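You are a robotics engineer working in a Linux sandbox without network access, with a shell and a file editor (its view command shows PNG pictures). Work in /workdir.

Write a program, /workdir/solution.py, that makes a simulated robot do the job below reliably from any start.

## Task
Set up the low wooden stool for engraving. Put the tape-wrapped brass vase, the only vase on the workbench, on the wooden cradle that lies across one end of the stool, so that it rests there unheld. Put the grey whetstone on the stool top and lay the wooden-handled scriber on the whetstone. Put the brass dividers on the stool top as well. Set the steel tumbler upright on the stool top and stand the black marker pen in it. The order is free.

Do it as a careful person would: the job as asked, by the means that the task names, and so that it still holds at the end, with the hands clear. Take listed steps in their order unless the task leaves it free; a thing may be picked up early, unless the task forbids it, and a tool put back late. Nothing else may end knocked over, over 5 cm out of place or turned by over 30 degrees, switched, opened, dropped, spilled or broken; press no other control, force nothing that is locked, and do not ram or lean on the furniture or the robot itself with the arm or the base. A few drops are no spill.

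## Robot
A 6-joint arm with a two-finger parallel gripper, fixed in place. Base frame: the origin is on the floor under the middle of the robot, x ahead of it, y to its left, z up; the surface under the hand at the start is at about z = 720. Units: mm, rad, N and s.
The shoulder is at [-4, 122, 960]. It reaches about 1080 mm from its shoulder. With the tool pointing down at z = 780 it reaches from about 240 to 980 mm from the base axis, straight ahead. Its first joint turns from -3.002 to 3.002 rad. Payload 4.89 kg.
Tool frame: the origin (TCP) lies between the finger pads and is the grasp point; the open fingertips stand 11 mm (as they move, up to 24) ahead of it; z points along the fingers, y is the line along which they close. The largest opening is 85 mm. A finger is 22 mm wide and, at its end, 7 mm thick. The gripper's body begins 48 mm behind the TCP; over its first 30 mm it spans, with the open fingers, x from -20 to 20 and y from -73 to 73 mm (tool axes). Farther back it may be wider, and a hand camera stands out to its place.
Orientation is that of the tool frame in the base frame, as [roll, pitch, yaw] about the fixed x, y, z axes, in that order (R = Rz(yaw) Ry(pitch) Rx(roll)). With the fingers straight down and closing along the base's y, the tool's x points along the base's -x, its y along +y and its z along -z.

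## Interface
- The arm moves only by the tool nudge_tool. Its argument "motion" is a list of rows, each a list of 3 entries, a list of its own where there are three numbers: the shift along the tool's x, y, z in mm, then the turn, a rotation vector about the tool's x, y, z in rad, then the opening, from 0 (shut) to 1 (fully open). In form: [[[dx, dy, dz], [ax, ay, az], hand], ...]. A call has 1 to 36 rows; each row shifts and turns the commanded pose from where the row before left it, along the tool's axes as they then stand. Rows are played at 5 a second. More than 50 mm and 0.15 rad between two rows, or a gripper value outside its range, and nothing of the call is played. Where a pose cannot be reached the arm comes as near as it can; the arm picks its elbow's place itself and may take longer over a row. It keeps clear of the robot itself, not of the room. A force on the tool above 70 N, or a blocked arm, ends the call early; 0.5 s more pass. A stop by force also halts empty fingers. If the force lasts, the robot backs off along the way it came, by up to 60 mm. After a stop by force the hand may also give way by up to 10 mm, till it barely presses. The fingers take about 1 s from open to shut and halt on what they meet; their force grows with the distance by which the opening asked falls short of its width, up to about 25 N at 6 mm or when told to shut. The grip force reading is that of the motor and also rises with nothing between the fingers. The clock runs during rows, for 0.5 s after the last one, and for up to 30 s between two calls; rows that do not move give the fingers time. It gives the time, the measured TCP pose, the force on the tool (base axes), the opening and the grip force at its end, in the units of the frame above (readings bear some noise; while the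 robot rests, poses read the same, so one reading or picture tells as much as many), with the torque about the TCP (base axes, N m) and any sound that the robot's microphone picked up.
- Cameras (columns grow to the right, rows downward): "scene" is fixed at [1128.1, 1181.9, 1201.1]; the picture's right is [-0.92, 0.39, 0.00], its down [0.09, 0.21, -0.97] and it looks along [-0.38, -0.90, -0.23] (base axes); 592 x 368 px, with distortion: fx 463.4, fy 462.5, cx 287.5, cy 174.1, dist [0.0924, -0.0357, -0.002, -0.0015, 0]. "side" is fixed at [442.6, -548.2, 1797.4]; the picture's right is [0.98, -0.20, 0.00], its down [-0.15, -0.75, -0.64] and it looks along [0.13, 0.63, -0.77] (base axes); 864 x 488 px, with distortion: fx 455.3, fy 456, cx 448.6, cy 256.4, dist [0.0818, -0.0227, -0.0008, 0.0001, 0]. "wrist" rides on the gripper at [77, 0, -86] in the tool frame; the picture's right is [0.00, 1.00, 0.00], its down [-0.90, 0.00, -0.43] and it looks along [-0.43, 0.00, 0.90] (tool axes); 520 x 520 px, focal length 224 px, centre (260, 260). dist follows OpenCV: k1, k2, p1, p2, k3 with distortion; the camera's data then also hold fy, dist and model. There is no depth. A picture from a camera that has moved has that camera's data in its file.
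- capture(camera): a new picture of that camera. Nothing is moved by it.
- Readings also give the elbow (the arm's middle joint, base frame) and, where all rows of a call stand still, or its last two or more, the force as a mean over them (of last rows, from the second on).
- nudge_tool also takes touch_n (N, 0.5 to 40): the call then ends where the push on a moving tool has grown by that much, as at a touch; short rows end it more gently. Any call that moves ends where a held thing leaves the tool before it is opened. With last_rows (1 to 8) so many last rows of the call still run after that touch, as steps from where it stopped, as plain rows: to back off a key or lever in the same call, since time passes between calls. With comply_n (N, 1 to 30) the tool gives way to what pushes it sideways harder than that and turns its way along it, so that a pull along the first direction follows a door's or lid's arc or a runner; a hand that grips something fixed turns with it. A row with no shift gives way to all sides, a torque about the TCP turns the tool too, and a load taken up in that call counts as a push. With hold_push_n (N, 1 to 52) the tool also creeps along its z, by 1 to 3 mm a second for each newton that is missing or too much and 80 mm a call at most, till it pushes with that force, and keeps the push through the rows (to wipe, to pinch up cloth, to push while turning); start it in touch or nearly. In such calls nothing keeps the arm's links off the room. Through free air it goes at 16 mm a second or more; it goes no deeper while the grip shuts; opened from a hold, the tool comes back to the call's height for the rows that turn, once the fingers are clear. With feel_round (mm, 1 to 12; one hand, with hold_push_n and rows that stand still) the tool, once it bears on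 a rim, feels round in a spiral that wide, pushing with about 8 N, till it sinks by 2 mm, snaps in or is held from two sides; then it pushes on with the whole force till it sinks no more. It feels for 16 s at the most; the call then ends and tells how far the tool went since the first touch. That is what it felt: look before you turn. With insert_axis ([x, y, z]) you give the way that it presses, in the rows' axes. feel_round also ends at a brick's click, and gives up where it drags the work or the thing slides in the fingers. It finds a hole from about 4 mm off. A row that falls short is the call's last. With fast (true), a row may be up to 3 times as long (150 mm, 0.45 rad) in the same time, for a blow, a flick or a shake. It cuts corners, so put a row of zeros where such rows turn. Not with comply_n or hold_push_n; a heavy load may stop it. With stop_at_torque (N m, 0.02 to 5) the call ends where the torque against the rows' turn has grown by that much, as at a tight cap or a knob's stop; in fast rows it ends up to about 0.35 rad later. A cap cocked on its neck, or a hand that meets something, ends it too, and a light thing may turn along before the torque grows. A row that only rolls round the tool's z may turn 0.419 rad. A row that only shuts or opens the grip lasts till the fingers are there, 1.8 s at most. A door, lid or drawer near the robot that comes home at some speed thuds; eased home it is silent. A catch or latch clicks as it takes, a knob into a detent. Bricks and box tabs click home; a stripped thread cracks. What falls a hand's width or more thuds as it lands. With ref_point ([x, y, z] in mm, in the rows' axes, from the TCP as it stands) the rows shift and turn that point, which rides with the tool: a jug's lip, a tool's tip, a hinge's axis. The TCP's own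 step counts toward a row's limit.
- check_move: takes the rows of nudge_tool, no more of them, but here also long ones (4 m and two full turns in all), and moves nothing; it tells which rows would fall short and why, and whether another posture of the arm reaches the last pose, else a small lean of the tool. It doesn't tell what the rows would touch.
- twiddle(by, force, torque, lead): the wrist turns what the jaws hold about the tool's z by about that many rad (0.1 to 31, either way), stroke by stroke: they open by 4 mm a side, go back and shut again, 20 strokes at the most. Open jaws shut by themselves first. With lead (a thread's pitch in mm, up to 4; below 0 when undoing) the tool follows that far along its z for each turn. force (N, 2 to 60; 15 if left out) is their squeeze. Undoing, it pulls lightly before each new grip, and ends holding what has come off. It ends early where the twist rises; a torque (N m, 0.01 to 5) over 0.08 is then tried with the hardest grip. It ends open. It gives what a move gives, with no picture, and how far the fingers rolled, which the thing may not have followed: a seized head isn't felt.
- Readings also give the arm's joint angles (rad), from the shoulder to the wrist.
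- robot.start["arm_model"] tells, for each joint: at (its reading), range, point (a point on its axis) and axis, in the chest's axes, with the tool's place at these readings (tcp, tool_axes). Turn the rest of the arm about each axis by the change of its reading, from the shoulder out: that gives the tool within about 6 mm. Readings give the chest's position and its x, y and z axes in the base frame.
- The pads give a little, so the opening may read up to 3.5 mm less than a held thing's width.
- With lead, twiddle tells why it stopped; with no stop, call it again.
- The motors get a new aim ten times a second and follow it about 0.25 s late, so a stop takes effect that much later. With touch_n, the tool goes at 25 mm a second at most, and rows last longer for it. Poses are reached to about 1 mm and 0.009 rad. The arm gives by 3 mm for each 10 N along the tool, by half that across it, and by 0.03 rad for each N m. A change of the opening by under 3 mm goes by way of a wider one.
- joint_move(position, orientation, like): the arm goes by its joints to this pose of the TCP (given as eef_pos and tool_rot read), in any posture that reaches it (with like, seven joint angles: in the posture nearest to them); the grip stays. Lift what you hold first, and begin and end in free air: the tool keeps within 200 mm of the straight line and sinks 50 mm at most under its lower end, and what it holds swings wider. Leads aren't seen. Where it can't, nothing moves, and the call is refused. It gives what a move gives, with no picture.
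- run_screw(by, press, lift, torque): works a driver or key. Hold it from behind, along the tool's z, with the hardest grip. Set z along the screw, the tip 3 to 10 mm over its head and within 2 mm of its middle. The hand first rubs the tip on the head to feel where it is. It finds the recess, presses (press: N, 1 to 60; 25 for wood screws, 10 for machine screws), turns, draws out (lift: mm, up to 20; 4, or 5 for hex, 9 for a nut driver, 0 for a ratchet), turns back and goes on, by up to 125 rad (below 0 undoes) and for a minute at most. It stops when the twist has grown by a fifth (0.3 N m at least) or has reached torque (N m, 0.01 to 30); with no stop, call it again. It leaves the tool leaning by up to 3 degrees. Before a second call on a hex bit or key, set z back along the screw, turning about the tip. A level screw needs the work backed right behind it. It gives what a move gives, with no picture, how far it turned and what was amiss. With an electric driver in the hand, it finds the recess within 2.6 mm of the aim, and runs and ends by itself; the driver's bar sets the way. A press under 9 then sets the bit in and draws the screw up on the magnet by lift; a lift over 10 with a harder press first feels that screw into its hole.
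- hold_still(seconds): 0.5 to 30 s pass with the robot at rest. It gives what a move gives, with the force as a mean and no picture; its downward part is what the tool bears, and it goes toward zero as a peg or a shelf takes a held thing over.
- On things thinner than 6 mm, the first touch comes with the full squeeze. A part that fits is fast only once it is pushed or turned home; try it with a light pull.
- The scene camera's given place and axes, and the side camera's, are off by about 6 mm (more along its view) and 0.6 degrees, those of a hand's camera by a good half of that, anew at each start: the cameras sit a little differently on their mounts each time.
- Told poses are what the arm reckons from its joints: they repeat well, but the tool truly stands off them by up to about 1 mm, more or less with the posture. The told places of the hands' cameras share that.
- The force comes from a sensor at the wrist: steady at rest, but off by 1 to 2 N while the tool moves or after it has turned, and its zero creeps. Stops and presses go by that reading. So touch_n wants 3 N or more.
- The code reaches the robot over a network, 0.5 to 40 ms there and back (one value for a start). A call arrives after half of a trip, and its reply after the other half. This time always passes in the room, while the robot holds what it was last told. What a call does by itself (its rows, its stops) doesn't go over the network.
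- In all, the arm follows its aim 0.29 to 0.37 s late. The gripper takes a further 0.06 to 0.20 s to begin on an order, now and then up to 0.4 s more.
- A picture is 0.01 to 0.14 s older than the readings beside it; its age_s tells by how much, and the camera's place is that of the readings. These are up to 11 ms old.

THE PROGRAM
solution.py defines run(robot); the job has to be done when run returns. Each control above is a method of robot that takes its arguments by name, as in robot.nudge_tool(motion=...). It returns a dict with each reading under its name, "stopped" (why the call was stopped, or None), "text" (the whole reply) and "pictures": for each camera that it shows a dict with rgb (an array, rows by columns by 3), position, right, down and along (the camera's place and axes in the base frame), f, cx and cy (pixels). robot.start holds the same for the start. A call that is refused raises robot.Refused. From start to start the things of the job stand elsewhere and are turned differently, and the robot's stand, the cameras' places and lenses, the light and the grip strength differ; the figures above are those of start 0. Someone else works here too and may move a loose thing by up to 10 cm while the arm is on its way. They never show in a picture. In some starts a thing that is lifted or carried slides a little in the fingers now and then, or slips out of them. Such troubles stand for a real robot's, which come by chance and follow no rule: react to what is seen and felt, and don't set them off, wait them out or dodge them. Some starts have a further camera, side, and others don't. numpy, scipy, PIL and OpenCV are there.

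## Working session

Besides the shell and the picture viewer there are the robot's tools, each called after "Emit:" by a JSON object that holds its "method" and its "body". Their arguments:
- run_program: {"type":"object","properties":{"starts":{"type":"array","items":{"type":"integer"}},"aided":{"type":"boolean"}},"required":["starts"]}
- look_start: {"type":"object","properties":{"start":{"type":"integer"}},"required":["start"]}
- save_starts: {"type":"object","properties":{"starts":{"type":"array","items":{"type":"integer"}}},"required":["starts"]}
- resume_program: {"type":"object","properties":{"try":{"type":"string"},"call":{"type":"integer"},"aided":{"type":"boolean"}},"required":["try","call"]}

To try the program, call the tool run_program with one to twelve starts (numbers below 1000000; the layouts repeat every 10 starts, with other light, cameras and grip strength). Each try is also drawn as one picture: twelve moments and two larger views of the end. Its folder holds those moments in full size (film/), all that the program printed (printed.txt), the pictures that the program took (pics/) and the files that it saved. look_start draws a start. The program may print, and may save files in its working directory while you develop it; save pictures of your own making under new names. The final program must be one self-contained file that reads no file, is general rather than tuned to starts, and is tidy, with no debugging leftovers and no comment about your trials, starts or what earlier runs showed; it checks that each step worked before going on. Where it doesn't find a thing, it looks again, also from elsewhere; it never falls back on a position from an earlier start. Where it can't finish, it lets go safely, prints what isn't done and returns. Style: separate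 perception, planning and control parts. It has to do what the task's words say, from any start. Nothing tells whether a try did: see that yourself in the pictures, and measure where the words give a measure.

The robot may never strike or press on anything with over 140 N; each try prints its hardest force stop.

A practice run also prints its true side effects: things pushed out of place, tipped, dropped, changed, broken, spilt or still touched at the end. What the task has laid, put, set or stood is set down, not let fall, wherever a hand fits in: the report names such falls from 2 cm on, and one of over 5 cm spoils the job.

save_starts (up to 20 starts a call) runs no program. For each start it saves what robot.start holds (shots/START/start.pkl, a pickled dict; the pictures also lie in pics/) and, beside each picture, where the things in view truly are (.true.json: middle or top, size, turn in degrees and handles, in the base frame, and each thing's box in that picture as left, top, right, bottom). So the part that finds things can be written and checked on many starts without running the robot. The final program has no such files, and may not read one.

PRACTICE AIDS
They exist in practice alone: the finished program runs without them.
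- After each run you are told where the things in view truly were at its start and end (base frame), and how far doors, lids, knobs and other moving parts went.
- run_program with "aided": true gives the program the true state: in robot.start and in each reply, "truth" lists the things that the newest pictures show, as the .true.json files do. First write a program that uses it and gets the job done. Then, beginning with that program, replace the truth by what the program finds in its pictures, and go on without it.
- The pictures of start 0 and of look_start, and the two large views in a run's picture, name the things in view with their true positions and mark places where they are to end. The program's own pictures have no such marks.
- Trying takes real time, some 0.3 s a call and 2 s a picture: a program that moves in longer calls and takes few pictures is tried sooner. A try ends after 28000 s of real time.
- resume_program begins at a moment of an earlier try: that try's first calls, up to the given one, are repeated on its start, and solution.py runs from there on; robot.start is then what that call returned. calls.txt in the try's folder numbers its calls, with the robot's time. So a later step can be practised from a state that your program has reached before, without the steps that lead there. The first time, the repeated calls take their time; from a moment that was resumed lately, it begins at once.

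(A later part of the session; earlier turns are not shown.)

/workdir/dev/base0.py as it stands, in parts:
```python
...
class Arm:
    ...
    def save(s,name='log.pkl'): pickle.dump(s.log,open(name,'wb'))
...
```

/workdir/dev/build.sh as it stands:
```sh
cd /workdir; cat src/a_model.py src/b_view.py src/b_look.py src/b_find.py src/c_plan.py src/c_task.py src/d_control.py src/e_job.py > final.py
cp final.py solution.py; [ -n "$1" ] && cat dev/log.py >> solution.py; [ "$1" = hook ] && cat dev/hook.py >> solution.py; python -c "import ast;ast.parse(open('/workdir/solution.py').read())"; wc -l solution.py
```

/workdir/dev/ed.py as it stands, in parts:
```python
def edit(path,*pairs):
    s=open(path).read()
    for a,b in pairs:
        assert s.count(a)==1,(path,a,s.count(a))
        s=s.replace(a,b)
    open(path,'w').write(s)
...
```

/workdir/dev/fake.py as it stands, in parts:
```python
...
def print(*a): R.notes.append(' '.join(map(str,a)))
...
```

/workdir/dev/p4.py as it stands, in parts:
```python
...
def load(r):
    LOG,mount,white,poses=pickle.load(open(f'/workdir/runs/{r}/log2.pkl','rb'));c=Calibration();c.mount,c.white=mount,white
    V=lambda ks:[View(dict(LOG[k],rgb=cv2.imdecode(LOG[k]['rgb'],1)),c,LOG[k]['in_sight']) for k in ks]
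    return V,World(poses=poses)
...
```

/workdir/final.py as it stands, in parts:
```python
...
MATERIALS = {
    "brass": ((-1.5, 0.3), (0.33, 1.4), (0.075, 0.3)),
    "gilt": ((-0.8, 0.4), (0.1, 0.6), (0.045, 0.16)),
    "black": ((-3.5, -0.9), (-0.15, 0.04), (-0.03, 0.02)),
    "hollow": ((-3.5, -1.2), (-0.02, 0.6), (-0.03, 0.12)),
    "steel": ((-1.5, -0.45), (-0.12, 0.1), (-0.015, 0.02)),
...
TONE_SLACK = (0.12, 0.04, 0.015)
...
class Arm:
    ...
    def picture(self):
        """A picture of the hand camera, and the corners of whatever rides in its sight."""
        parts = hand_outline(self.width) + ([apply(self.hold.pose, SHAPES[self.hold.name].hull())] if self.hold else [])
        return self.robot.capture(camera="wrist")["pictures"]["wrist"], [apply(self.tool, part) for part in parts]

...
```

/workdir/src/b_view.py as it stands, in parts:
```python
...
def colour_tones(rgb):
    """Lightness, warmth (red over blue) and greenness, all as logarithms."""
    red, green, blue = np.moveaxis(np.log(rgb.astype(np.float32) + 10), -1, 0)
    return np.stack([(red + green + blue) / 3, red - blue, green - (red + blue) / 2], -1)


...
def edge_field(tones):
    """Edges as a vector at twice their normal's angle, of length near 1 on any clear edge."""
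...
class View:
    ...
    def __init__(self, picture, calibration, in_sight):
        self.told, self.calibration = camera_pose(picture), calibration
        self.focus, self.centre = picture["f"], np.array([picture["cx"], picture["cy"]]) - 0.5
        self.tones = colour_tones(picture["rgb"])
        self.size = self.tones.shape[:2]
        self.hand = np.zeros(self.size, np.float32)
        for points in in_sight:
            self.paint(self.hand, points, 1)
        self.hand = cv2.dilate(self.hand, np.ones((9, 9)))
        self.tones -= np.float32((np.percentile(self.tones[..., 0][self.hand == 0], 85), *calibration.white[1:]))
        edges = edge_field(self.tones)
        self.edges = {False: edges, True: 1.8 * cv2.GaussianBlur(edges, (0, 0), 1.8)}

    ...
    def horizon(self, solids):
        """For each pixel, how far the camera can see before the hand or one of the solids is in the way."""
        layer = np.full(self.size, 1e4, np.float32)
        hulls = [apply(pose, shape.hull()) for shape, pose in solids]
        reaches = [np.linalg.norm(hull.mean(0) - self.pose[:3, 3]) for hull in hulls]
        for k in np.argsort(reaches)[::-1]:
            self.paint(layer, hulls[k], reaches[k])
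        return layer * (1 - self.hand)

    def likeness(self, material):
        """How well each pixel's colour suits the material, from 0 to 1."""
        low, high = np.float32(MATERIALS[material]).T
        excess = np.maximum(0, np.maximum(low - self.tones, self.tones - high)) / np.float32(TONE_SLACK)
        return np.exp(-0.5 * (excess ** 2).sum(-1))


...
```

```bash
cd /workdir && cat > dev/e61.py <<'EOF'
from ed import *
edit('src/b_view.py',
('''        self.tones = colour_tones(picture["rgb"])
        self.size = self.tones.shape[:2]
        self.hand = np.zeros(self.size, np.float32)
''','''        self.rgb, tones = picture["rgb"], colour_tones(picture["rgb"])
        self.hand = np.zeros(self.rgb.shape[:2], np.uint8)
'''),
('''        self.tones -= np.float32((np.percentile(self.tones[..., 0][self.hand == 0], 85), *calibration.white[1:]))
        edges = edge_field(self.tones)
''','''        self.white = np.float32((np.percentile(tones[..., 0][self.hand == 0], 85), *calibration.white[1:]))
        edges = edge_field(tones)
'''),
('np.full(self.size, 1e4, np.float32)','np.full(self.hand.shape, 1e4, np.float32)'),
('''        low, high = np.float32(MATERIALS[material]).T
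        excess = np.maximum(0, np.maximum(low - self.tones, self.tones - high)) / np.float32(TONE_SLACK)
''','''        (low, high), tones = np.float32(MATERIALS[material]).T, colour_tones(self.rgb) - self.white
        excess = np.maximum(0, np.maximum(low - tones, tones - high)) / np.float32(TONE_SLACK)
'''))
EOF
PYTHONPATH=dev python dev/e61.py && bash dev/build.sh && grep -n "\.size\b\|\.tones" solution.py; export OMP_NUM_THREADS=1 OPENBLAS_NUM_THREADS=1; python dev/mem.py solution.py 032_start66 > /tmp/m1.txt & 
cp final.py /tmp/f0.py; /usr/bin/time -v python dev/fake.py /tmp/f0.py 0 14 2>&1 | grep -v "^\s" | cut -c1-200; wait; cat /tmp/m1.txt; awk 'length>120' solution.py
```

```text
1777 solution.py
bash: line 205: /usr/bin/time: No such file or directory
imports 98
views           1.5s peak 193 MB now 190 MB
stool           1.5s peak 203 MB now 190 MB
      0.533 [ 827. -154.  975.]
cradle          4.3s peak 214 MB now 190 MB
      0.603 [ 977.4 -144.9 1015.5]
vase           11.7s peak 251 MB now 190 MB
      0.392 [ 438.6 -137.   856. ]
tumbler        12.0s peak 251 MB now 190 MB
      0.516 [674.4 451.5 781. ]
whetstone       4.6s peak 251 MB now 190 MB
      0.563 [444.   -4.2 732.5]
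scriber         6.8s peak 251 MB now 190 MB
      0.445 [855.5 -88.1 981. ]
dividers        8.8s peak 251 MB now 190 MB
      0.349 [ 417.6 -350.2  724. ]
pen             6.4s peak 251 MB now 190 MB
      0.517 [419.4 119.4 730. ]
brass           1.1s peak 251 MB now 195 MB
2 [(array([ 883., -523.]), array([ 86., 201., 924.])), (array([1003.,  954.]), array([108.,  54., 828.]))]
```

```bash
cd /workdir && export OMP_NUM_THREADS=1 OPENBLAS_NUM_THREADS=1; cp final.py /tmp/f0.py; echo "
import atexit,resource
atexit.register(lambda: __import__('sys').stdout.write('peak %d MB\n' % (resource.getrusage(resource.RUSAGE_SELF).ru_maxrss//1024)))" >> /tmp/f0.py; (timeout 500 python dev/fake.py /tmp/f0.py 0 10 > /tmp/a.txt 2>&1 &  timeout 500 python dev/fake.py /tmp/f0.py 10 20 > /tmp/b.txt 2>&1; wait); cut -c1-220 /tmp/a.txt /tmp/b.txt
```

```text
0 OK  33s t296 slip tumbler k2 at [204. 755. 781.] h-40 | tumbler: it slipped out of the fingers | tumbler: put down elsewhere, to be taken anew
1 OK  13s t252 moved scriber [832. 214. 981.]
2 OK  25s t310 moved vase [635. -12. 856.] | slip tumbler k1 at [501. 555. 756.] h138 | tumbler: it slipped out of the fingers | tumbler grasp cost 89 | pen: put down elsewhere, to be taken anew
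3 OK  50s t322 moved vase [507. 172. 856.] | slip tumbler k2 at [ 45. 480. 781.] h-47 | tumbler: it slipped out of the fingers | tumbler: put down elsewhere, to be taken anew | pen: put down elsewhere, to be taken anew
4 OK  16s t266 moved scriber [806. 344. 981.] | slip dividers k0 at [746. 193. 979.] h170 | dividers: it slipped out of the fingers
5 OK  36s t315 slip vase k1 at [ 408. -415.  778.] h134 | vase: it slipped out of the fingers | moved tumbler [594. 301. 781.] | pen: put down elsewhere, to be taken anew
6 OK  29s t297 moved vase [341. -13. 856.] | slip pen k0 at [700. 359. 728.] h55 | pen: it slipped out of the fingers | pen: put down elsewhere, to be taken anew
7 OK  21s t240 
8 OK  29s t271 moved dividers [ 427. -181.  724.] | pen: put down elsewhere, to be taken anew
9 OK  63s t297 slip tumbler k2 at [ 863.  278. 1036.] h-177 | tumbler: it slipped out of the fingers | tumbler: put down elsewhere, to be taken anew | moved pen [443. 562. 728.]
peak 119 MB
10 OK  40s t307 moved whetstone [ 98. 463. 732.] | slip tumbler k1 at [502. 656. 756.] h54 | tumbler: it slipped out of the fingers | tumbler: put down elsewhere, to be taken anew | pen: put down elsewhere, to be taken a
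11 OK  14s t268 slip dividers k0 at [679.  76. 724.] h33 | dividers: it slipped out of the fingers
12 OK  14s t249 moved pen [287. 528. 728.]
13 OK  19s t288 slip vase k1 at [ 398. -349.  778.] h18 | vase: it slipped out of the fingers | moved pen [674. -22. 728.]
14 OK  14s t264 moved pen [472. 354. 728.] | slip pen k0 at [405. 353. 728.] h152 | pen: it slipped out of the fingers
15 OK  16s t287 slip vase k1 at [ 270. -349.  778.] h-12 | vase: it slipped out of the fingers | moved pen [659. 143. 728.]
16 OK  20s t288 moved tumbler [613. 707. 781.] | slip pen k0 at [381. 591. 728.] h-84 | pen: it slipped out of the fingers
17 OK  33s t289 moved vase [ 452. -394.  856.] | slip tumbler k1 at [746. 275. 756.] h-150 | tumbler: it slipped out of the fingers | pen: put down elsewhere, to be taken anew
18 OK  42s t313 slip whetstone k1 at [ 492. -173.  746.] h-133 | whetstone: it slipped out of the fingers | whetstone: put down elsewhere, to be taken anew | moved tumbler [995.  23. 781.]
19 OK  22s t248 
peak 117 MB
```

View /workdir/runs/032_start69/film.png

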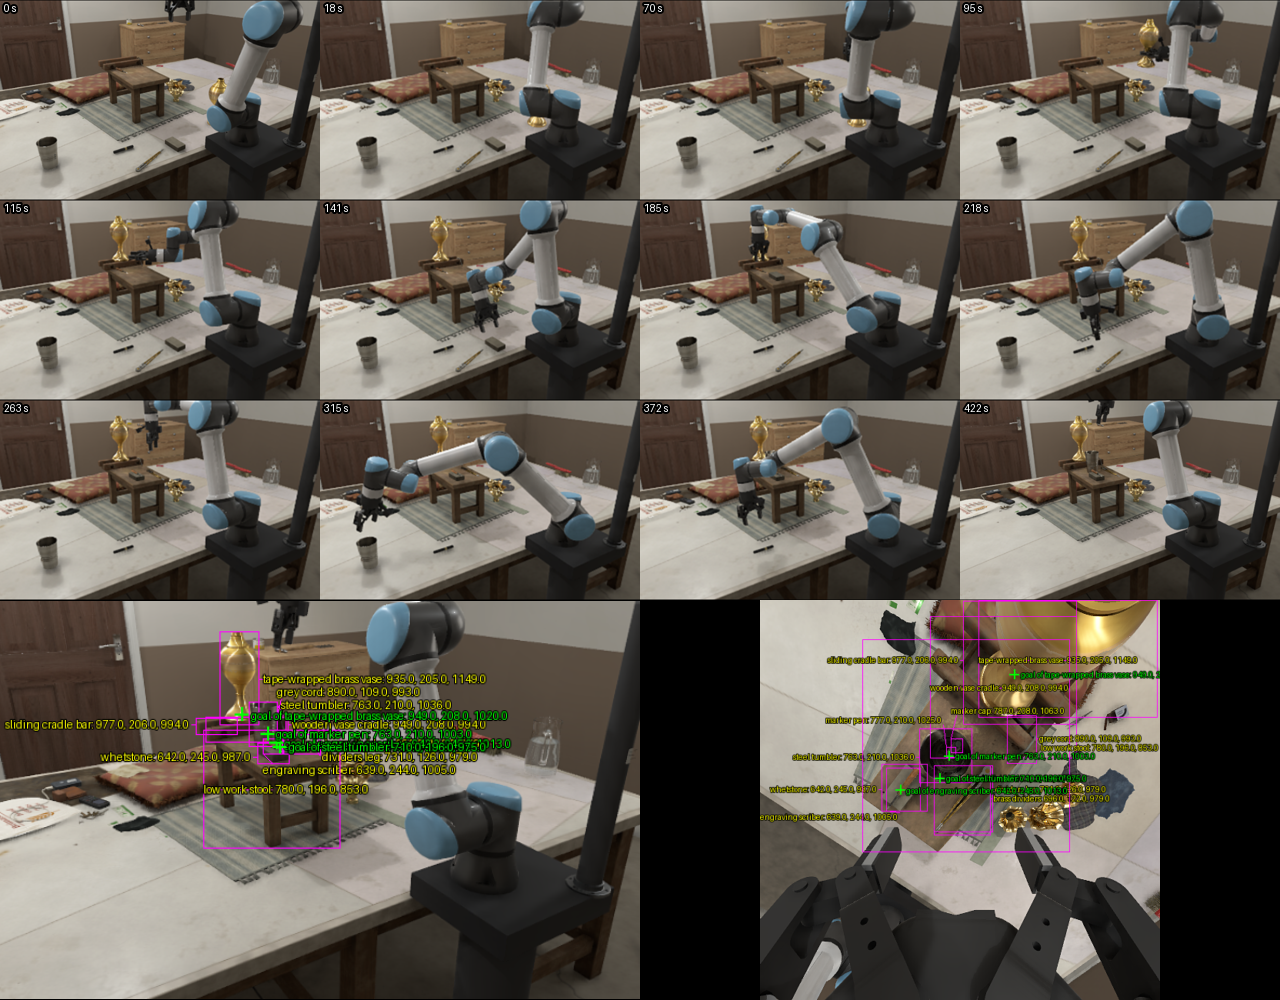

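```bash
cd /workdir && python - <<'EOF'
import glob,json,numpy as np
from PIL import Image,ImageDraw
fs=sorted(glob.glob('runs/032_start69/pics/*_wrist.png'))
caps=[l.split() for l in open('runs/032_start69/calls.txt') if 'capture' in l]
print(len(fs),len(caps))
sel=[]
for f,c in zip(fs[1:],caps):
    if 215<float(c[1])<320: print(f[-13:],c[:2],json.load(open(f[:-3]+'json'))['position']);sel.append((f,c[1]))
sel=sel[:16]
M=Image.new('RGB',(4*400,400*((len(sel)+3)//4)))
for k,(f,t) in enumerate(sel):
    im=Image.open(f).resize((400,400));ImageDraw.Draw(im).text((5,5),f[-13:-10]+' '+t,fill='red');M.paste(im,(k%4*400,k//4*400))
M.save('/tmp/m.png')
EOF
```

```text
57 56
113_wrist.png ['91', '217.8'] [233.3, 389.7, 964.4]
115_wrist.png ['93', '220.8'] [113.5, 391.5, 932.7]
117_wrist.png ['95', '227.5'] [258.2, 339.6, 890.6]
127_wrist.png ['103', '247.4'] [642.4, 124.7, 1133.1]
133_wrist.png ['109', '258.1'] [635.2, 122.2, 1211.6]
136_wrist.png ['111', '263.1'] [745.1, 161.5, 1211.6]
138_wrist.png ['113', '266.4'] [647.4, 243.6, 1187.8]
140_wrist.png ['115', '269.1'] [534.3, 203.6, 1187.2]
143_wrist.png ['118', '272.9'] [626.3, 126.7, 1219.2]
145_wrist.png ['120', '275.1'] [535.2, 204.5, 1186.9]
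148_wrist.png ['122', '278.8'] [573.3, 129.9, 1146.7]
155_wrist.png ['129', '290.4'] [642.3, 121.4, 1132.0]
162_wrist.png ['135', '300.7'] [635.9, 121.0, 1212.2]
164_wrist.png ['137', '305.6'] [744.4, 162.3, 1211.3]
166_wrist.png ['139', '311.1'] [434.9, 792.6, 1021.7]
169_wrist.png ['141', '315.4'] [344.7, 716.8, 988.9]
```

View /tmp/m.png

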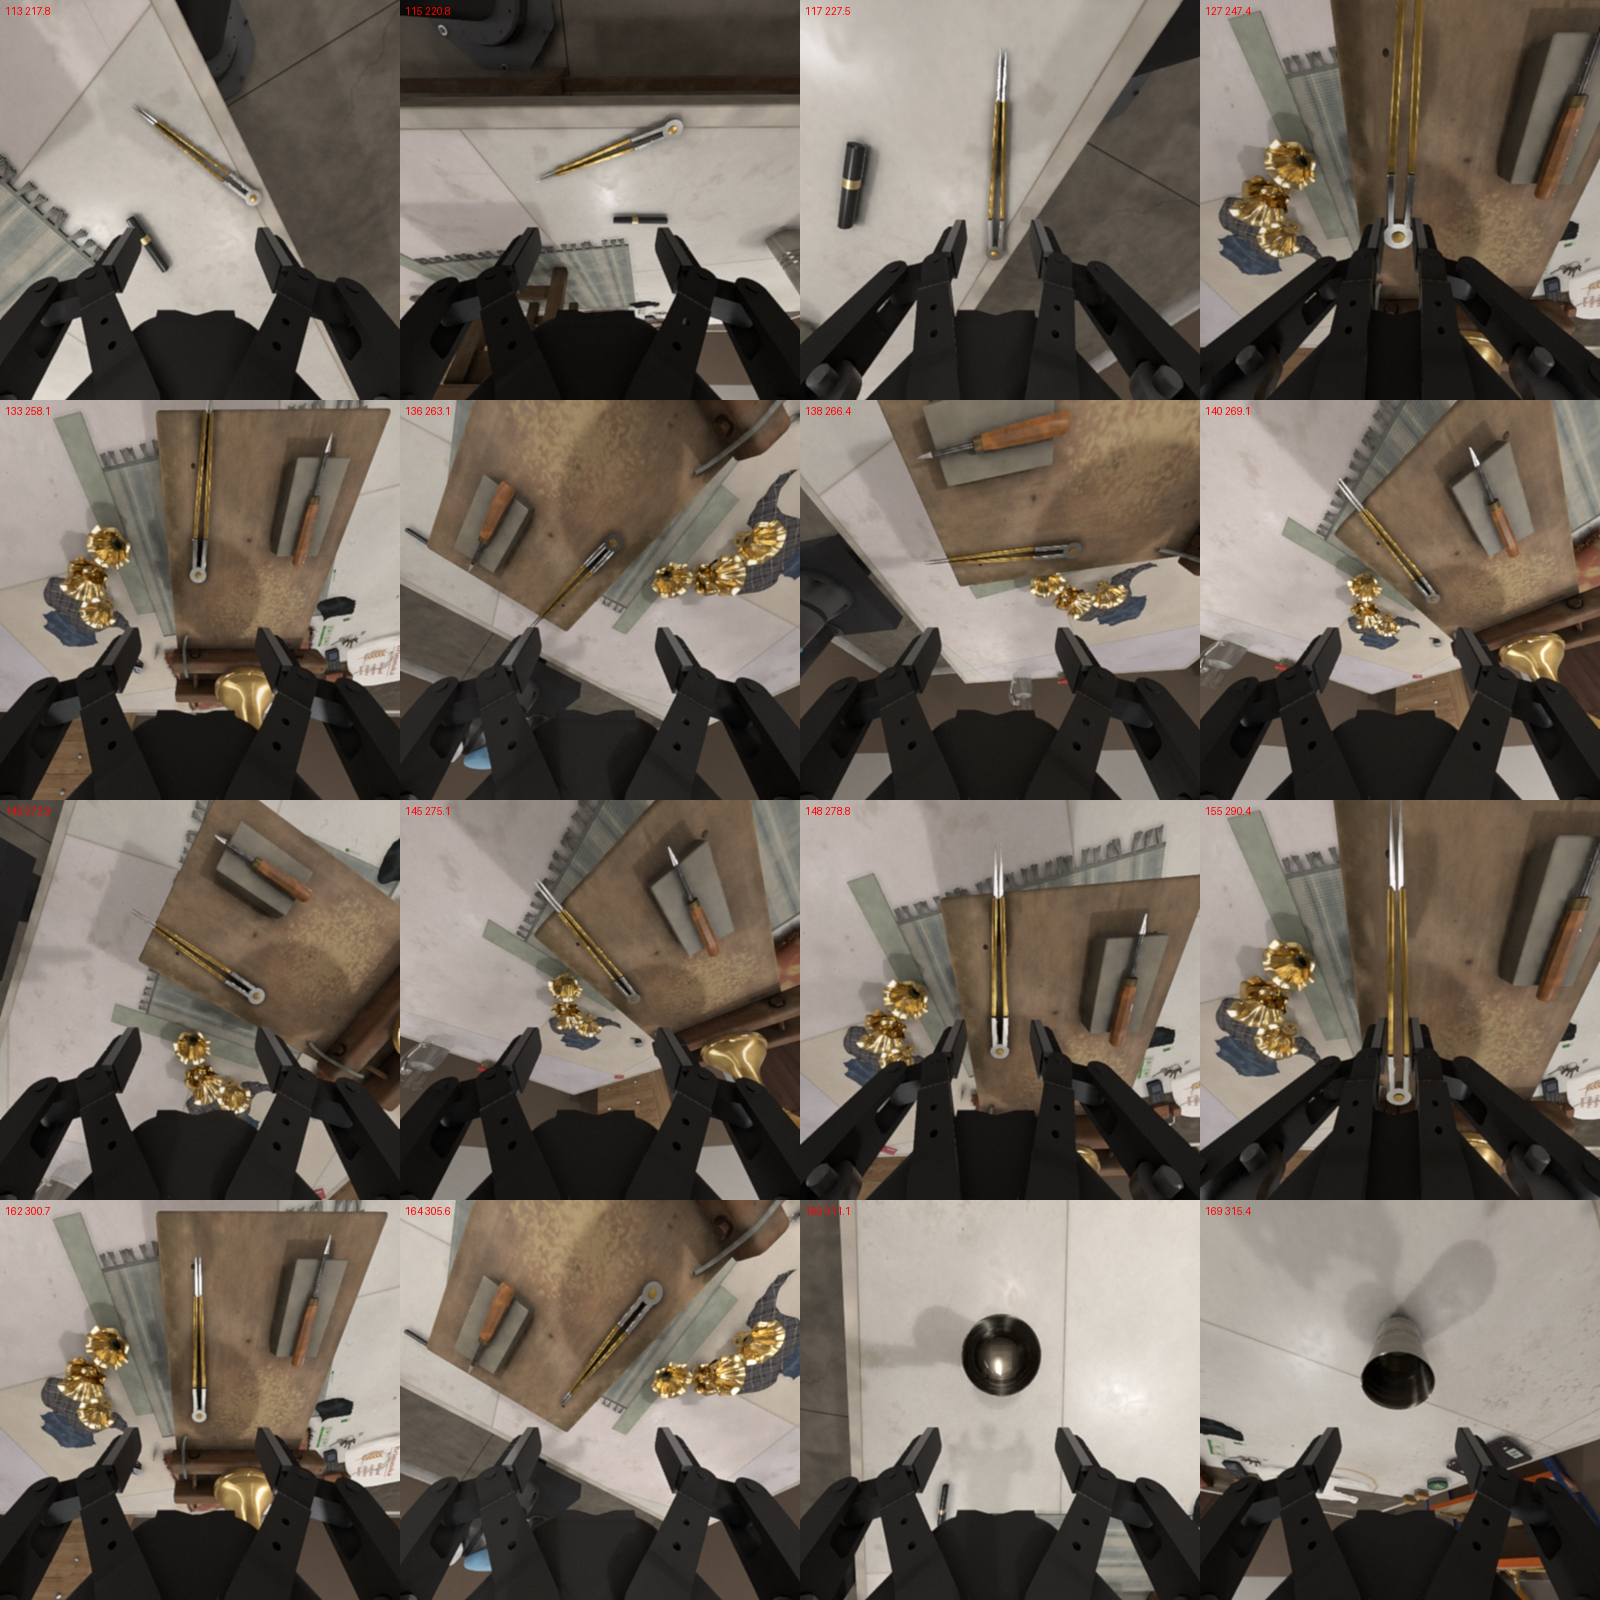

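Emit:
{"method": "run_program", "body": {"starts": [70,71,72,73,74,75,76,77,78,79,85,86], "aided": false}}

```text
start 70: the program ran to its end; ended at 385 s after 154 calls; force stops 0; side effects: none; picture: runs/033_start70/film.png
truly, at the start (base frame, mm): tape-wrapped brass vase middle [374.0, -169.0, 856.0], turned -136.0 degrees; wooden vase cradle middle [999.0, 157.0, 994.0], turned 90.0 degrees; whetstone middle [404.0, 274.0, 732.0], turned 59.0 degrees; stool top top [760.0, 146.0, 975.0], turned 90.0 degrees; engraving scriber middle [853.0, 212.0, 980.0], turned -170.0 degrees; brass dividers middle [401.0, 104.0, 724.0], turned -16.0 degrees; steel tumbler middle [772.0, 630.0, 781.0], turned -57.0 degrees; marker pen middle [419.0, 423.0, 728.0], turned -180.0 degrees
truly, at the end (base frame, mm): tape-wrapped brass vase middle [982.0, 153.0, 1149.0], turned 113.0 degrees; wooden vase cradle middle [999.0, 157.0, 994.0], turned 90.0 degrees; whetstone middle [690.0, 195.0, 987.0], turned 90.0 degrees; stool top top [760.0, 146.0, 975.0], turned 90.0 degrees; engraving scriber middle [690.0, 196.0, 1005.0], turned 179.0 degrees; brass dividers middle [745.0, 74.0, 979.0], turned 0.0 degrees; steel tumbler middle [813.0, 158.0, 1036.0], turned -77.0 degrees; marker pen middle [824.0, 158.0, 1025.0], turned -23.0 degrees; marker cap middle [837.0, 159.0, 1062.0], turned -23.0 degrees; dividers leg middle [710.0, 70.0, 979.0], turned to 0.0 degrees (shut 0.0, open 70.0); low work stool middle [830.0, 146.0, 853.0], turned 90.0 degrees; grey cord middle [940.0, 58.0, 993.0]; sliding cradle bar middle [1028.0, 155.0, 994.0], slid to 0.0 (shut 0.0, open 35.0)
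truly, parts that move: dividers leg turns from 0 (shut) to 70 (open) degrees: 0 at the start, 0 to 0 on the way, 0 at the end; sliding cradle bar slides from 0 (shut) to 35 (open) mm: -0 at the start, -0 to -0 on the way, 0 at the end; tiny key turns from -40 (shut) to 40 (open) degrees: -0 at the start, -0 to -0 on the way, -0 at the end; cycle key turns from -40 (shut) to 40 (open) degrees: 0 at the start, 0 to 0 on the way, 0 at the end
The stool is set up.

start 71: the program ran to its end; ended at 383 s after 155 calls; force stops 0; side effects: none; picture: runs/033_start71/film.png
truly, at the start (base frame, mm): tape-wrapped brass vase middle [417.0, 120.0, 856.0], turned -22.0 degrees; wooden vase cradle middle [949.0, 208.0, 994.0], turned 90.0 degrees; whetstone middle [402.0, 364.0, 732.0], turned -93.0 degrees; stool top top [710.0, 196.0, 975.0], turned 90.0 degrees; engraving scriber middle [803.0, 262.0, 980.0], turned -170.0 degrees; brass dividers middle [276.0, 237.0, 724.0], turned 3.0 degrees; steel tumbler middle [543.0, 864.0, 781.0], turned -92.0 degrees; marker pen middle [369.0, 473.0, 728.0], turned -180.0 degrees
truly, at the end (base frame, mm): tape-wrapped brass vase middle [931.0, 205.0, 1149.0], turned -92.0 degrees; wooden vase cradle middle [949.0, 208.0, 994.0], turned 90.0 degrees; whetstone middle [642.0, 245.0, 987.0], turned -90.0 degrees; stool top top [710.0, 196.0, 975.0], turned 90.0 degrees; engraving scriber middle [639.0, 246.0, 1005.0], turned -180.0 degrees; brass dividers middle [695.0, 125.0, 979.0], turned 1.0 degrees; steel tumbler middle [763.0, 209.0, 1036.0], turned -130.0 degrees; marker pen middle [777.0, 209.0, 1026.0], turned -22.0 degrees; marker cap middle [787.0, 208.0, 1064.0], turned -22.0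 degrees; dividers leg middle [661.0, 120.0, 979.0], turned to 0.0 degrees (shut 0.0, open 70.0); grey cord middle [890.0, 109.0, 993.0]; low work stool middle [780.0, 196.0, 853.0], turned 90.0 degrees; sliding cradle bar middle [977.0, 206.0, 994.0], slid to 0.0 (shut 0.0, open 35.0)
truly, parts that move: sliding cradle bar slides from 0 (shut) to 35 (open) mm: -0 at the start, -0 to -0 on the way, 0 at the end; dividers leg turns from 0 (shut) to 70 (open) degrees: 0 at the start, 0 to 0 on the way, 0 at the end; kitchen scale tare button slides from 0 (shut) to 2 (open) mm: -0 at the start, -0 to -0 on the way, -0 at the end
The stool is set up.

start 72: the program ran to its end; ended at 391 s after 157 calls; force stops 0; side effects: none; picture: runs/033_start72/film.png
truly, at the start (base frame, mm): tape-wrapped brass vase middle [377.0, 13.0, 856.0], turned 61.0 degrees; wooden vase cradle middle [807.0, 606.0, 994.0], turned 135.0 degrees; whetstone middle [110.0, 445.0, 732.0], turned 95.0 degrees; stool top top [646.0, 428.0, 975.0], turned 135.0 degrees; engraving scriber middle [666.0, 541.0, 980.0], turned -125.0 degrees; brass dividers middle [413.0, 232.0, 726.0], turned 100.0 degrees; steel tumbler middle [80.0, 709.0, 781.0], turned 118.0 degrees; marker pen middle [209.0, 383.0, 728.0], turned -135.0 degrees
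truly, at the end (base frame, mm): tape-wrapped brass vase middle [798.0, 592.0, 1149.0], turned -84.0 degrees; wooden vase cradle middle [807.0, 606.0, 994.0], turned 135.0 degrees; whetstone middle [567.0, 415.0, 987.0], turned 135.0 degrees; stool top top [646.0, 428.0, 975.0], turned 135.0 degrees; engraving scriber middle [565.0, 414.0, 1005.0], turned -135.0 degrees; brass dividers middle [689.0, 369.0, 979.0], turned 45.0 degrees; steel tumbler middle [677.0, 477.0, 1036.0], turned 64.0 degrees; marker pen middle [687.0, 484.0, 1025.0], turned 13.0 degrees; marker cap middle [695.0, 492.0, 1063.0], turned 13.0 degrees; dividers leg middle [668.0, 341.0, 979.0], turned to 0.0 degrees (shut 0.0, open 70.0); grey cord middle [836.0, 494.0, 993.0]; low work stool middle [696.0, 478.0, 853.0], turned 135.0 degrees; sliding cradle bar middle [829.0, 624.0, 994.0], slid to 0.0 (shut 0.0, open 35.0)
truly, parts that move: dividers leg turns from 0 (shut) to 70 (open) degrees: 0 at the start, 0 to 0 on the way, 0 at the end; sliding cradle bar slides from 0 (shut) to 35 (open) mm: -0 at the start, -0 to -0 on the way, 0 at the end
The stool is set up.

start 73: the program ran to its end; ended at 403 s after 162 calls; force stops 0; side effects: none; picture: runs/033_start73/film.png
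truly, at the start (base frame, mm): tape-wrapped brass vase middle [346.0, -24.0, 856.0], turned -97.0 degrees; wooden vase cradle middle [949.0, 208.0, 994.0], turned 90.0 degrees; whetstone middle [264.0, 512.0, 732.0], turned -140.0 degrees; stool top top [710.0, 196.0, 975.0], turned 90.0 degrees; engraving scriber middle [803.0, 262.0, 980.0], turned -170.0 degrees; brass dividers middle [237.0, 221.0, 724.0], turned -78.0 degrees; steel tumbler middle [664.0, 624.0, 781.0], turned -161.0 degrees; marker pen middle [369.0, 473.0, 728.0], turned -180.0 degrees
truly, at the end (base frame, mm): tape-wrapped brass vase middle [936.0, 204.0, 1149.0], turned 163.0 degrees; wooden vase cradle middle [949.0, 208.0, 994.0], turned 90.0 degrees; whetstone middle [640.0, 245.0, 987.0], turned 90.0 degrees; stool top top [710.0, 196.0, 975.0], turned 90.0 degrees; engraving scriber middle [637.0, 243.0, 1005.0], turned -179.0 degrees; brass dividers middle [693.0, 122.0, 979.0], turned 0.0 degrees; steel tumbler middle [763.0, 207.0, 1036.0], turned 178.0 degrees; marker pen middle [776.0, 206.0, 1025.0], turned -24.0 degrees; marker cap middle [787.0, 207.0, 1063.0], turned -24.0 degrees; dividers leg middle [658.0, 118.0, 979.0], turned to 0.0 degrees (shut 0.0, open 70.0); grey cord middle [890.0, 109.0, 993.0]; low work stool middle [780.0, 196.0, 853.0], turned 90.0 degrees; sliding cradle bar middle [977.0, 206.0, 994.0], slid to 0.1 (shut 0.0, open 35.0)
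truly, parts that move: sliding cradle bar slides from 0 (shut) to 35 (open) mm: -0 at the start, -0 to 0.1 on the way, 0.1 at the end; dividers leg turns from 0 (shut) to 70 (open) degrees: 0 at the start, 0 to 0 on the way, 0 at the end; cycle key turns from -40 (shut) to 40 (open) degrees: 0 at the start, 0 to 0 on the way, 0 at the end
The stool is set up.

start 74: the program ran to its end; ended at 389 s after 154 calls; force stops 0; side effects: none; picture: runs/033_start74/film.png
truly, at the start (base frame, mm): tape-wrapped brass vase middle [459.0, -156.0, 856.0], turned 114.0 degrees; wooden vase cradle middle [999.0, 208.0, 994.0], turned 90.0 degrees; whetstone middle [340.0, 458.0, 732.0], turned 103.0 degrees; stool top top [760.0, 196.0, 975.0], turned 90.0 degrees; engraving scriber middle [853.0, 262.0, 980.0], turned -170.0 degrees; brass dividers middle [366.0, 127.0, 724.0], turned -18.0 degrees; steel tumbler middle [705.0, 586.0, 781.0], turned -157.0 degrees; marker pen middle [419.0, 473.0, 728.0], turned -180.0 degrees
truly, at the end (base frame, mm): tape-wrapped brass vase middle [982.0, 207.0, 1149.0], turned -6.0 degrees; wooden vase cradle middle [999.0, 208.0, 994.0], turned 90.0 degrees; whetstone middle [694.0, 247.0, 987.0], turned 90.0 degrees; stool top top [760.0, 196.0, 975.0], turned 90.0 degrees; engraving scriber middle [691.0, 248.0, 1005.0], turned 179.0 degrees; brass dividers middle [748.0, 125.0, 979.0], turned 0.0 degrees; steel tumbler middle [817.0, 211.0, 1036.0], turned -155.0 degrees; marker pen middle [828.0, 211.0, 1025.0], turned -21.0 degrees; marker cap middle [840.0, 209.0, 1062.0], turned -21.0 degrees; dividers leg middle [714.0, 120.0, 979.0], turned to 0.0 degrees (shut 0.0, open 70.0); low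 work stool middle [830.0, 196.0, 853.0], turned 90.0 degrees; grey cord middle [940.0, 109.0, 993.0]; sliding cradle bar middle [1027.0, 206.0, 994.0], slid to 0.0 (shut 0.0, open 35.0)
truly, parts that move: dividers leg turns from 0 (shut) to 70 (open) degrees: 0 at the start, 0 to 0 on the way, 0 at the end; sliding cradle bar slides from 0 (shut) to 35 (open) mm: -0 at the start, -0 to -0 on the way, 0 at the end
The stool is set up.

start 75: the simulator could not run this start; take another

start 76: the program ran to its end; ended at 1258 s after 429 calls; force stops 0; side effects: tumbler tipped; picture: runs/033_start76/film.png
truly, at the start (base frame, mm): tape-wrapped brass vase middle [438.0, -137.0, 856.0], turned 174.0 degrees; wooden vase cradle middle [999.0, -142.0, 994.0], turned 90.0 degrees; whetstone middle [442.0, -5.0, 732.0], turned -41.0 degrees; stool top top [760.0, -154.0, 975.0], turned 90.0 degrees; engraving scriber middle [853.0, -88.0, 980.0], turned -170.0 degrees; brass dividers middle [416.0, -349.0, 724.0], turned -76.0 degrees; steel tumbler middle [674.0, 450.0, 781.0], turned 94.0 degrees; marker pen middle [419.0, 123.0, 728.0], turned -180.0 degrees
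truly, at the end (base frame, mm): tape-wrapped brass vase middle [979.0, -144.0, 1149.0], turned 64.0 degrees; wooden vase cradle middle [999.0, -142.0, 994.0], turned 90.0 degrees; whetstone middle [692.0, -98.0, 987.0], turned -90.0 degrees; stool top top [760.0, -154.0, 975.0], turned 90.0 degrees; engraving scriber middle [690.0, -97.0, 1005.0], turned -179.0 degrees; brass dividers middle [749.0, -222.0, 979.0], turned 0.0 degrees; steel tumbler middle [939.0, 71.0, 760.0], turned 89.0 degrees; marker pen middle [419.0, 123.0, 728.0], turned -180.0 degrees; dividers leg middle [714.0, -226.0, 979.0], turned to -0.0 degrees (shut 0.0, open 70.0); grey cord middle [941.0, -241.0, 993.0]; low work stool middle [831.0, -154.0, 853.0], turned 90.0 degrees; sliding cradle bar middle [1028.0, -144.0, 994.0], slid to 0.0 (shut 0.0, open 35.0); neck end cradle nut middle [1048.0, -54.0, 994.0], turned to 0.0 degrees (shut 0.0, open 10080.0); foot end cradle nut middle [1048.0, -237.0, 994.0], turned to -0.0 degrees (shut 0.0, open 10080.0)
truly, parts that move: dividers leg turns from 0 (shut) to 70 (open) degrees: 0 at the start, 0 to 0 on the way, -0 at the end; sliding cradle bar slides from 0 (shut) to 35 (open) mm: -0 at the start, -0 to -0 on the way, 0 at the end; neck end cradle nut turns from 0 (shut) to 10080 (open) degrees: 0 at the start, 0 to 0 on the way, 0 at the end; foot end cradle nut turns from 0 (shut) to 10080 (open) degrees: 0 at the start, 0 to 0 on the way, -0 at the end; kitchen scale tare button slides from 0 (shut) to 2 (open) mm: -0 at the start, -0 to -0 on the way, -0 at the end
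whetstone: it slipped out of the fingers
whetstone: it slipped out of the fingers
tumbler: it slipped out of the fingers
tumbler: the tumbler was not found
tumbler: the tumbler was not found
tumbler: the tumbler was not found
tumbler: the tumbler was not found
tumbler: the tumbler was not found
tumbler: the tumbler was not found
tumbler: the tumbler was not found
Not done: the tumbler is not on the stool; the pen is not in the tumbler

start 77: the program ran to its end; ended at 449 s after 187 calls; force stops 0; side effects: none; picture: runs/033_start77/film.png
truly, at the start (base frame, mm): tape-wrapped brass vase middle [317.0, 84.0, 856.0], turned 90.0 degrees; wooden vase cradle middle [949.0, 208.0, 994.0], turned 90.0 degrees; whetstone middle [337.0, 325.0, 732.0], turned 65.0 degrees; stool top top [710.0, 196.0, 975.0], turned 90.0 degrees; engraving scriber middle [803.0, 262.0, 980.0], turned -170.0 degrees; brass dividers middle [289.0, 210.0, 724.0], turned -171.0 degrees; steel tumbler middle [615.0, 662.0, 781.0], turned -149.0 degrees; marker pen middle [369.0, 473.0, 728.0], turned -180.0 degrees
truly, at the end (base frame, mm): tape-wrapped brass vase middle [929.0, 203.0, 1149.0], turned 1.0 degrees; wooden vase cradle middle [949.0, 208.0, 994.0], turned 90.0 degrees; whetstone middle [638.0, 244.0, 987.0], turned 90.0 degrees; stool top top [710.0, 196.0, 975.0], turned 90.0 degrees; engraving scriber middle [637.0, 244.0, 1005.0], turned 180.0 degrees; brass dividers middle [693.0, 125.0, 978.0], turned -179.0 degrees; steel tumbler middle [775.0, 207.0, 1036.0], turned -172.0 degrees; marker pen middle [788.0, 204.0, 1025.0], turned -32.0 degrees; marker cap middle [798.0, 201.0, 1063.0], turned -32.0 degrees; dividers leg middle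 [728.0, 121.0, 979.0], turned to 0.0 degrees (shut 0.0, open 70.0); grey cord middle [890.0, 109.0, 993.0]; low work stool middle [780.0, 196.0, 853.0], turned 90.0 degrees; sliding cradle bar middle [977.0, 206.0, 994.0], slid to 0.0 (shut 0.0, open 35.0); foot end cradle nut middle [997.0, 113.0, 994.0], turned to -0.0 degrees (shut 0.0, open 10080.0); neck end cradle nut middle [997.0, 296.0, 994.0], turned to 0.0 degrees (shut 0.0, open 10080.0)
truly, parts that move: dividers leg turns from 0 (shut) to 70 (open) degrees: 0 at the start, 0 to 0 on the way, 0 at the end; foot end cradle nut turns from 0 (shut) to 10080 (open) degrees: 0 at the start, 0 to 0 on the way, -0 at the end; sliding cradle bar slides from 0 (shut) to 35 (open) mm: -0 at the start, -0 to -0 on the way, 0 at the end; neck end cradle nut turns from 0 (shut) to 10080 (open) degrees: 0 at the start, 0 to 0 on the way, 0 at the end
whetstone: it slipped out of the fingers
dividers: it slipped out of the fingers
The stool is set up.

start 78: the program ran to its end; ended at 402 s after 162 calls; force stops 0; side effects: none; picture: runs/033_start78/film.png
truly, at the start (base frame, mm): tape-wrapped brass vase middle [452.0, 11.0, 856.0], turned 45.0 degrees; wooden vase cradle middle [999.0, 257.0, 994.0], turned 90.0 degrees; whetstone middle [380.0, 261.0, 732.0], turned -166.0 degrees; stool top top [760.0, 246.0, 975.0], turned 90.0 degrees; engraving scriber middle [853.0, 312.0, 980.0], turned -170.0 degrees; brass dividers middle [270.0, 221.0, 724.0], turned 115.0 degrees; steel tumbler middle [455.0, 687.0, 781.0], turned 38.0 degrees; marker pen middle [419.0, 523.0, 728.0], turned -180.0 degrees
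truly, at the end (base frame, mm): tape-wrapped brass vase middle [985.0, 254.0, 1149.0], turned -55.0 degrees; wooden vase cradle middle [999.0, 257.0, 994.0], turned 90.0 degrees; whetstone middle [691.0, 295.0, 987.0], turned -90.0 degrees; stool top top [760.0, 246.0, 975.0], turned 90.0 degrees; engraving scriber middle [683.0, 294.0, 1005.0], turned -180.0 degrees; brass dividers middle [748.0, 174.0, 979.0], turned -179.0 degrees; steel tumbler middle [816.0, 259.0, 1036.0], turned -1.0 degrees; marker pen middle [827.0, 258.0, 1025.0], turned -19.0 degrees; marker cap middle [839.0, 260.0, 1062.0], turned -19.0 degrees; dividers leg middle [783.0, 178.0, 979.0], turned to 0.0 degrees (shut 0.0, open 70.0); low work stool middle [830.0, 246.0, 853.0], turned 90.0 degrees; grey cord middle [940.0, 158.0, 993.0]; sliding cradle bar middle [1028.0, 255.0, 994.0], slid to 0.0 (shut 0.0, open 35.0)
truly, parts that move: dividers leg turns from 0 (shut) to 70 (open) degrees: 0 at the start, 0 to 0 on the way, 0 at the end; sliding cradle bar slides from 0 (shut) to 35 (open) mm: -0 at the start, -0 to -0 on the way, 0 at the end
The stool is set up.

start 79: the program ran to its end; ended at 436 s after 182 calls; force stops 0; side effects: none; picture: runs/033_start79/film.png
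truly, at the start (base frame, mm): tape-wrapped brass vase middle [344.0, -118.0, 856.0], turned 64.0 degrees; wooden vase cradle middle [949.0, 208.0, 994.0], turned 90.0 degrees; whetstone middle [269.0, 232.0, 732.0], turned 97.0 degrees; stool top top [710.0, 196.0, 975.0], turned 90.0 degrees; engraving scriber middle [803.0, 262.0, 980.0], turned -170.0 degrees; brass dividers middle [233.0, 391.0, 724.0], turned -67.0 degrees; steel tumbler middle [437.0, 792.0, 781.0], turned -123.0 degrees; marker pen middle [369.0, 473.0, 728.0], turned -180.0 degrees
truly, at the end (base frame, mm): tape-wrapped brass vase middle [937.0, 213.0, 1149.0], turned -50.0 degrees; wooden vase cradle middle [949.0, 208.0, 994.0], turned 90.0 degrees; whetstone middle [640.0, 250.0, 987.0], turned 90.0 degrees; stool top top [710.0, 196.0, 975.0], turned 90.0 degrees; engraving scriber middle [638.0, 250.0, 1005.0], turned -180.0 degrees; brass dividers middle [696.0, 126.0, 979.0], turned 180.0 degrees; steel tumbler middle [762.0, 213.0, 1036.0], turned 178.0 degrees; marker pen middle [774.0, 209.0, 1025.0], turned -25.0 degrees; marker cap middle [785.0, 207.0, 1063.0], turned -25.0 degrees; dividers leg middle [730.0, 130.0, 979.0], turned to 0.0 degrees (shut 0.0, open 70.0); grey cord middle [890.0, 109.0, 993.0]; low work stool middle [780.0, 196.0, 853.0], turned 90.0 degrees; sliding cradle bar middle [977.0, 206.0, 994.0], slid to 0.0 (shut 0.0, open 35.0); foot end cradle nut middle [997.0, 113.0, 994.0], turned to -0.0 degrees (shut 0.0, open 10080.0); neck end cradle nut middle [997.0, 296.0, 994.0], turned to 0.0 degrees (shut 0.0, open 10080.0)
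truly, parts that move: dividers leg turns from 0 (shut) to 70 (open) degrees: 0 at the start, 0 to 0 on the way, 0 at the end; foot end cradle nut turns from 0 (shut) to 10080 (open) degrees: 0 at the start, 0 to 0 on the way, -0 at the end; sliding cradle bar slides from 0 (shut) to 35 (open) mm: -0 at the start, -0 to -0 on the way, 0 at the end; neck end cradle nut turns from 0 (shut) to 10080 (open) degrees: 0 at the start, 0 to 0 on the way, 0 at the end; kitchen scale tare button slides from 0 (shut) to 2 (open) mm: -0 at the start, -0 to -0 on the way, -0 at the end
dividers: it did not stay in its place
The stool is set up.

start 85: the program ran to its end; ended at 395 s after 156 calls; force stops 0; side effects: none; picture: runs/033_start85/film.png
truly, at the start (base frame, mm): tape-wrapped brass vase middle [270.0, 268.0, 856.0], turned 148.0 degrees; wooden vase cradle middle [949.0, 207.0, 994.0], turned 90.0 degrees; whetstone middle [384.0, 594.0, 732.0], turned -95.0 degrees; stool top top [710.0, 196.0, 975.0], turned 90.0 degrees; engraving scriber middle [803.0, 262.0, 980.0], turned -170.0 degrees; brass dividers middle [394.0, 281.0, 724.0], turned 87.0 degrees; steel tumbler middle [596.0, 648.0, 781.0], turned 0.0 degrees; marker pen middle [369.0, 473.0, 728.0], turned 180.0 degrees
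truly, at the end (base frame, mm): tape-wrapped brass vase middle [928.0, 202.0, 1149.0], turned 59.0 degrees; wooden vase cradle middle [949.0, 207.0, 994.0], turned 90.0 degrees; whetstone middle [637.0, 244.0, 987.0], turned -90.0 degrees; stool top top [710.0, 196.0, 975.0], turned 90.0 degrees; engraving scriber middle [636.0, 244.0, 1005.0], turned 179.0 degrees; brass dividers middle [690.0, 122.0, 979.0], turned 1.0 degrees; steel tumbler middle [760.0, 208.0, 1036.0], turned -20.0 degrees; marker pen middle [774.0, 204.0, 1025.0], turned -22.0 degrees; marker cap middle [783.0, 200.0, 1063.0], turned -22.0 degrees; dividers leg middle [656.0, 118.0, 979.0], turned to 0.0 degrees (shut 0.0, open 70.0); grey cord middle [890.0, 108.0, 993.0]; low work stool middle [780.0, 196.0, 853.0], turned 90.0 degrees; sliding cradle bar middle [978.0, 205.0, 994.0], slid to 0.0 (shut 0.0, open 35.0); neck end cradle nut middle [998.0, 296.0, 994.0], turned to 0.0 degrees (shut 0.0, open 10080.0)
truly, parts that move: dividers leg turns from 0 (shut) to 70 (open) degrees: 0 at the start, 0 to 0 on the way, 0 at the end; sliding cradle bar slides from 0 (shut) to 35 (open) mm: -0 at the start, -0 to -0 on the way, 0 at the end; neck end cradle nut turns from 0 (shut) to 10080 (open) degrees: 0 at the start, 0 to 0 on the way, 0 at the end
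The stool is set up.

start 86: the program ran to its end; ended at 391 s after 155 calls; force stops 0; side effects: none; picture: runs/033_start86/film.png
truly, at the start (base frame, mm): tape-wrapped brass vase middle [438.0, -137.0, 856.0], turned 174.0 degrees; wooden vase cradle middle [999.0, -142.0, 994.0], turned 90.0 degrees; whetstone middle [442.0, -5.0, 732.0], turned -41.0 degrees; stool top top [760.0, -154.0, 975.0], turned 90.0 degrees; engraving scriber middle [853.0, -88.0, 980.0], turned -170.0 degrees; brass dividers middle [416.0, -349.0, 724.0], turned -76.0 degrees; steel tumbler middle [674.0, 450.0, 781.0], turned 94.0 degrees; marker pen middle [419.0, 123.0, 728.0], turned -180.0 degrees
truly, at the end (base frame, mm): tape-wrapped brass vase middle [980.0, -145.0, 1149.0], turned 64.0 degrees; wooden vase cradle middle [999.0, -142.0, 994.0], turned 90.0 degrees; whetstone middle [692.0, -104.0, 987.0], turned -90.0 degrees; stool top top [760.0, -154.0, 975.0], turned 90.0 degrees; engraving scriber middle [690.0, -104.0, 1005.0], turned -180.0 degrees; brass dividers middle [747.0, -226.0, 979.0], turned 1.0 degrees; steel tumbler middle [815.0, -141.0, 1036.0], turned 54.0 degrees; marker pen middle [826.0, -146.0, 1025.0], turned -41.0 degrees; marker cap middle [834.0, -154.0, 1063.0], turned -41.0 degrees; dividers leg middle [713.0, -231.0, 979.0], turned to 0.0 degrees (shut 0.0, open 70.0); low work stool middle [831.0, -154.0, 853.0], turned 90.0 degrees; grey cord middle [941.0, -241.0, 993.0]; sliding cradle bar middle [1028.0, -144.0, 994.0], slid to 0.0 (shut 0.0, open 35.0); neck end cradle nut middle [1048.0, -54.0, 994.0], turned to 0.0 degrees (shut 0.0, open 10080.0); foot end cradle nut middle [1048.0, -237.0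, 994.0], turned to 0.0 degrees (shut 0.0, open 10080.0)
truly, parts that move: dividers leg turns from 0 (shut) to 70 (open) degrees: 0 at the start, 0 to 0 on the way, 0 at the end; sliding cradle bar slides from 0 (shut) to 35 (open) mm: -0 at the start, -0 to -0 on the way, 0 at the end; neck end cradle nut turns from 0 (shut) to 10080 (open) degrees: 0 at the start, 0 to 0 on the way, 0 at the end; foot end cradle nut turns from 0 (shut) to 10080 (open) degrees: 0 at the start, 0 to 0 on the way, 0 at the end; kitchen scale tare button slides from 0 (shut) to 2 (open) mm: -0 at the start, -0 to -0 on the way, -0 at the end
The stool is set up.
```

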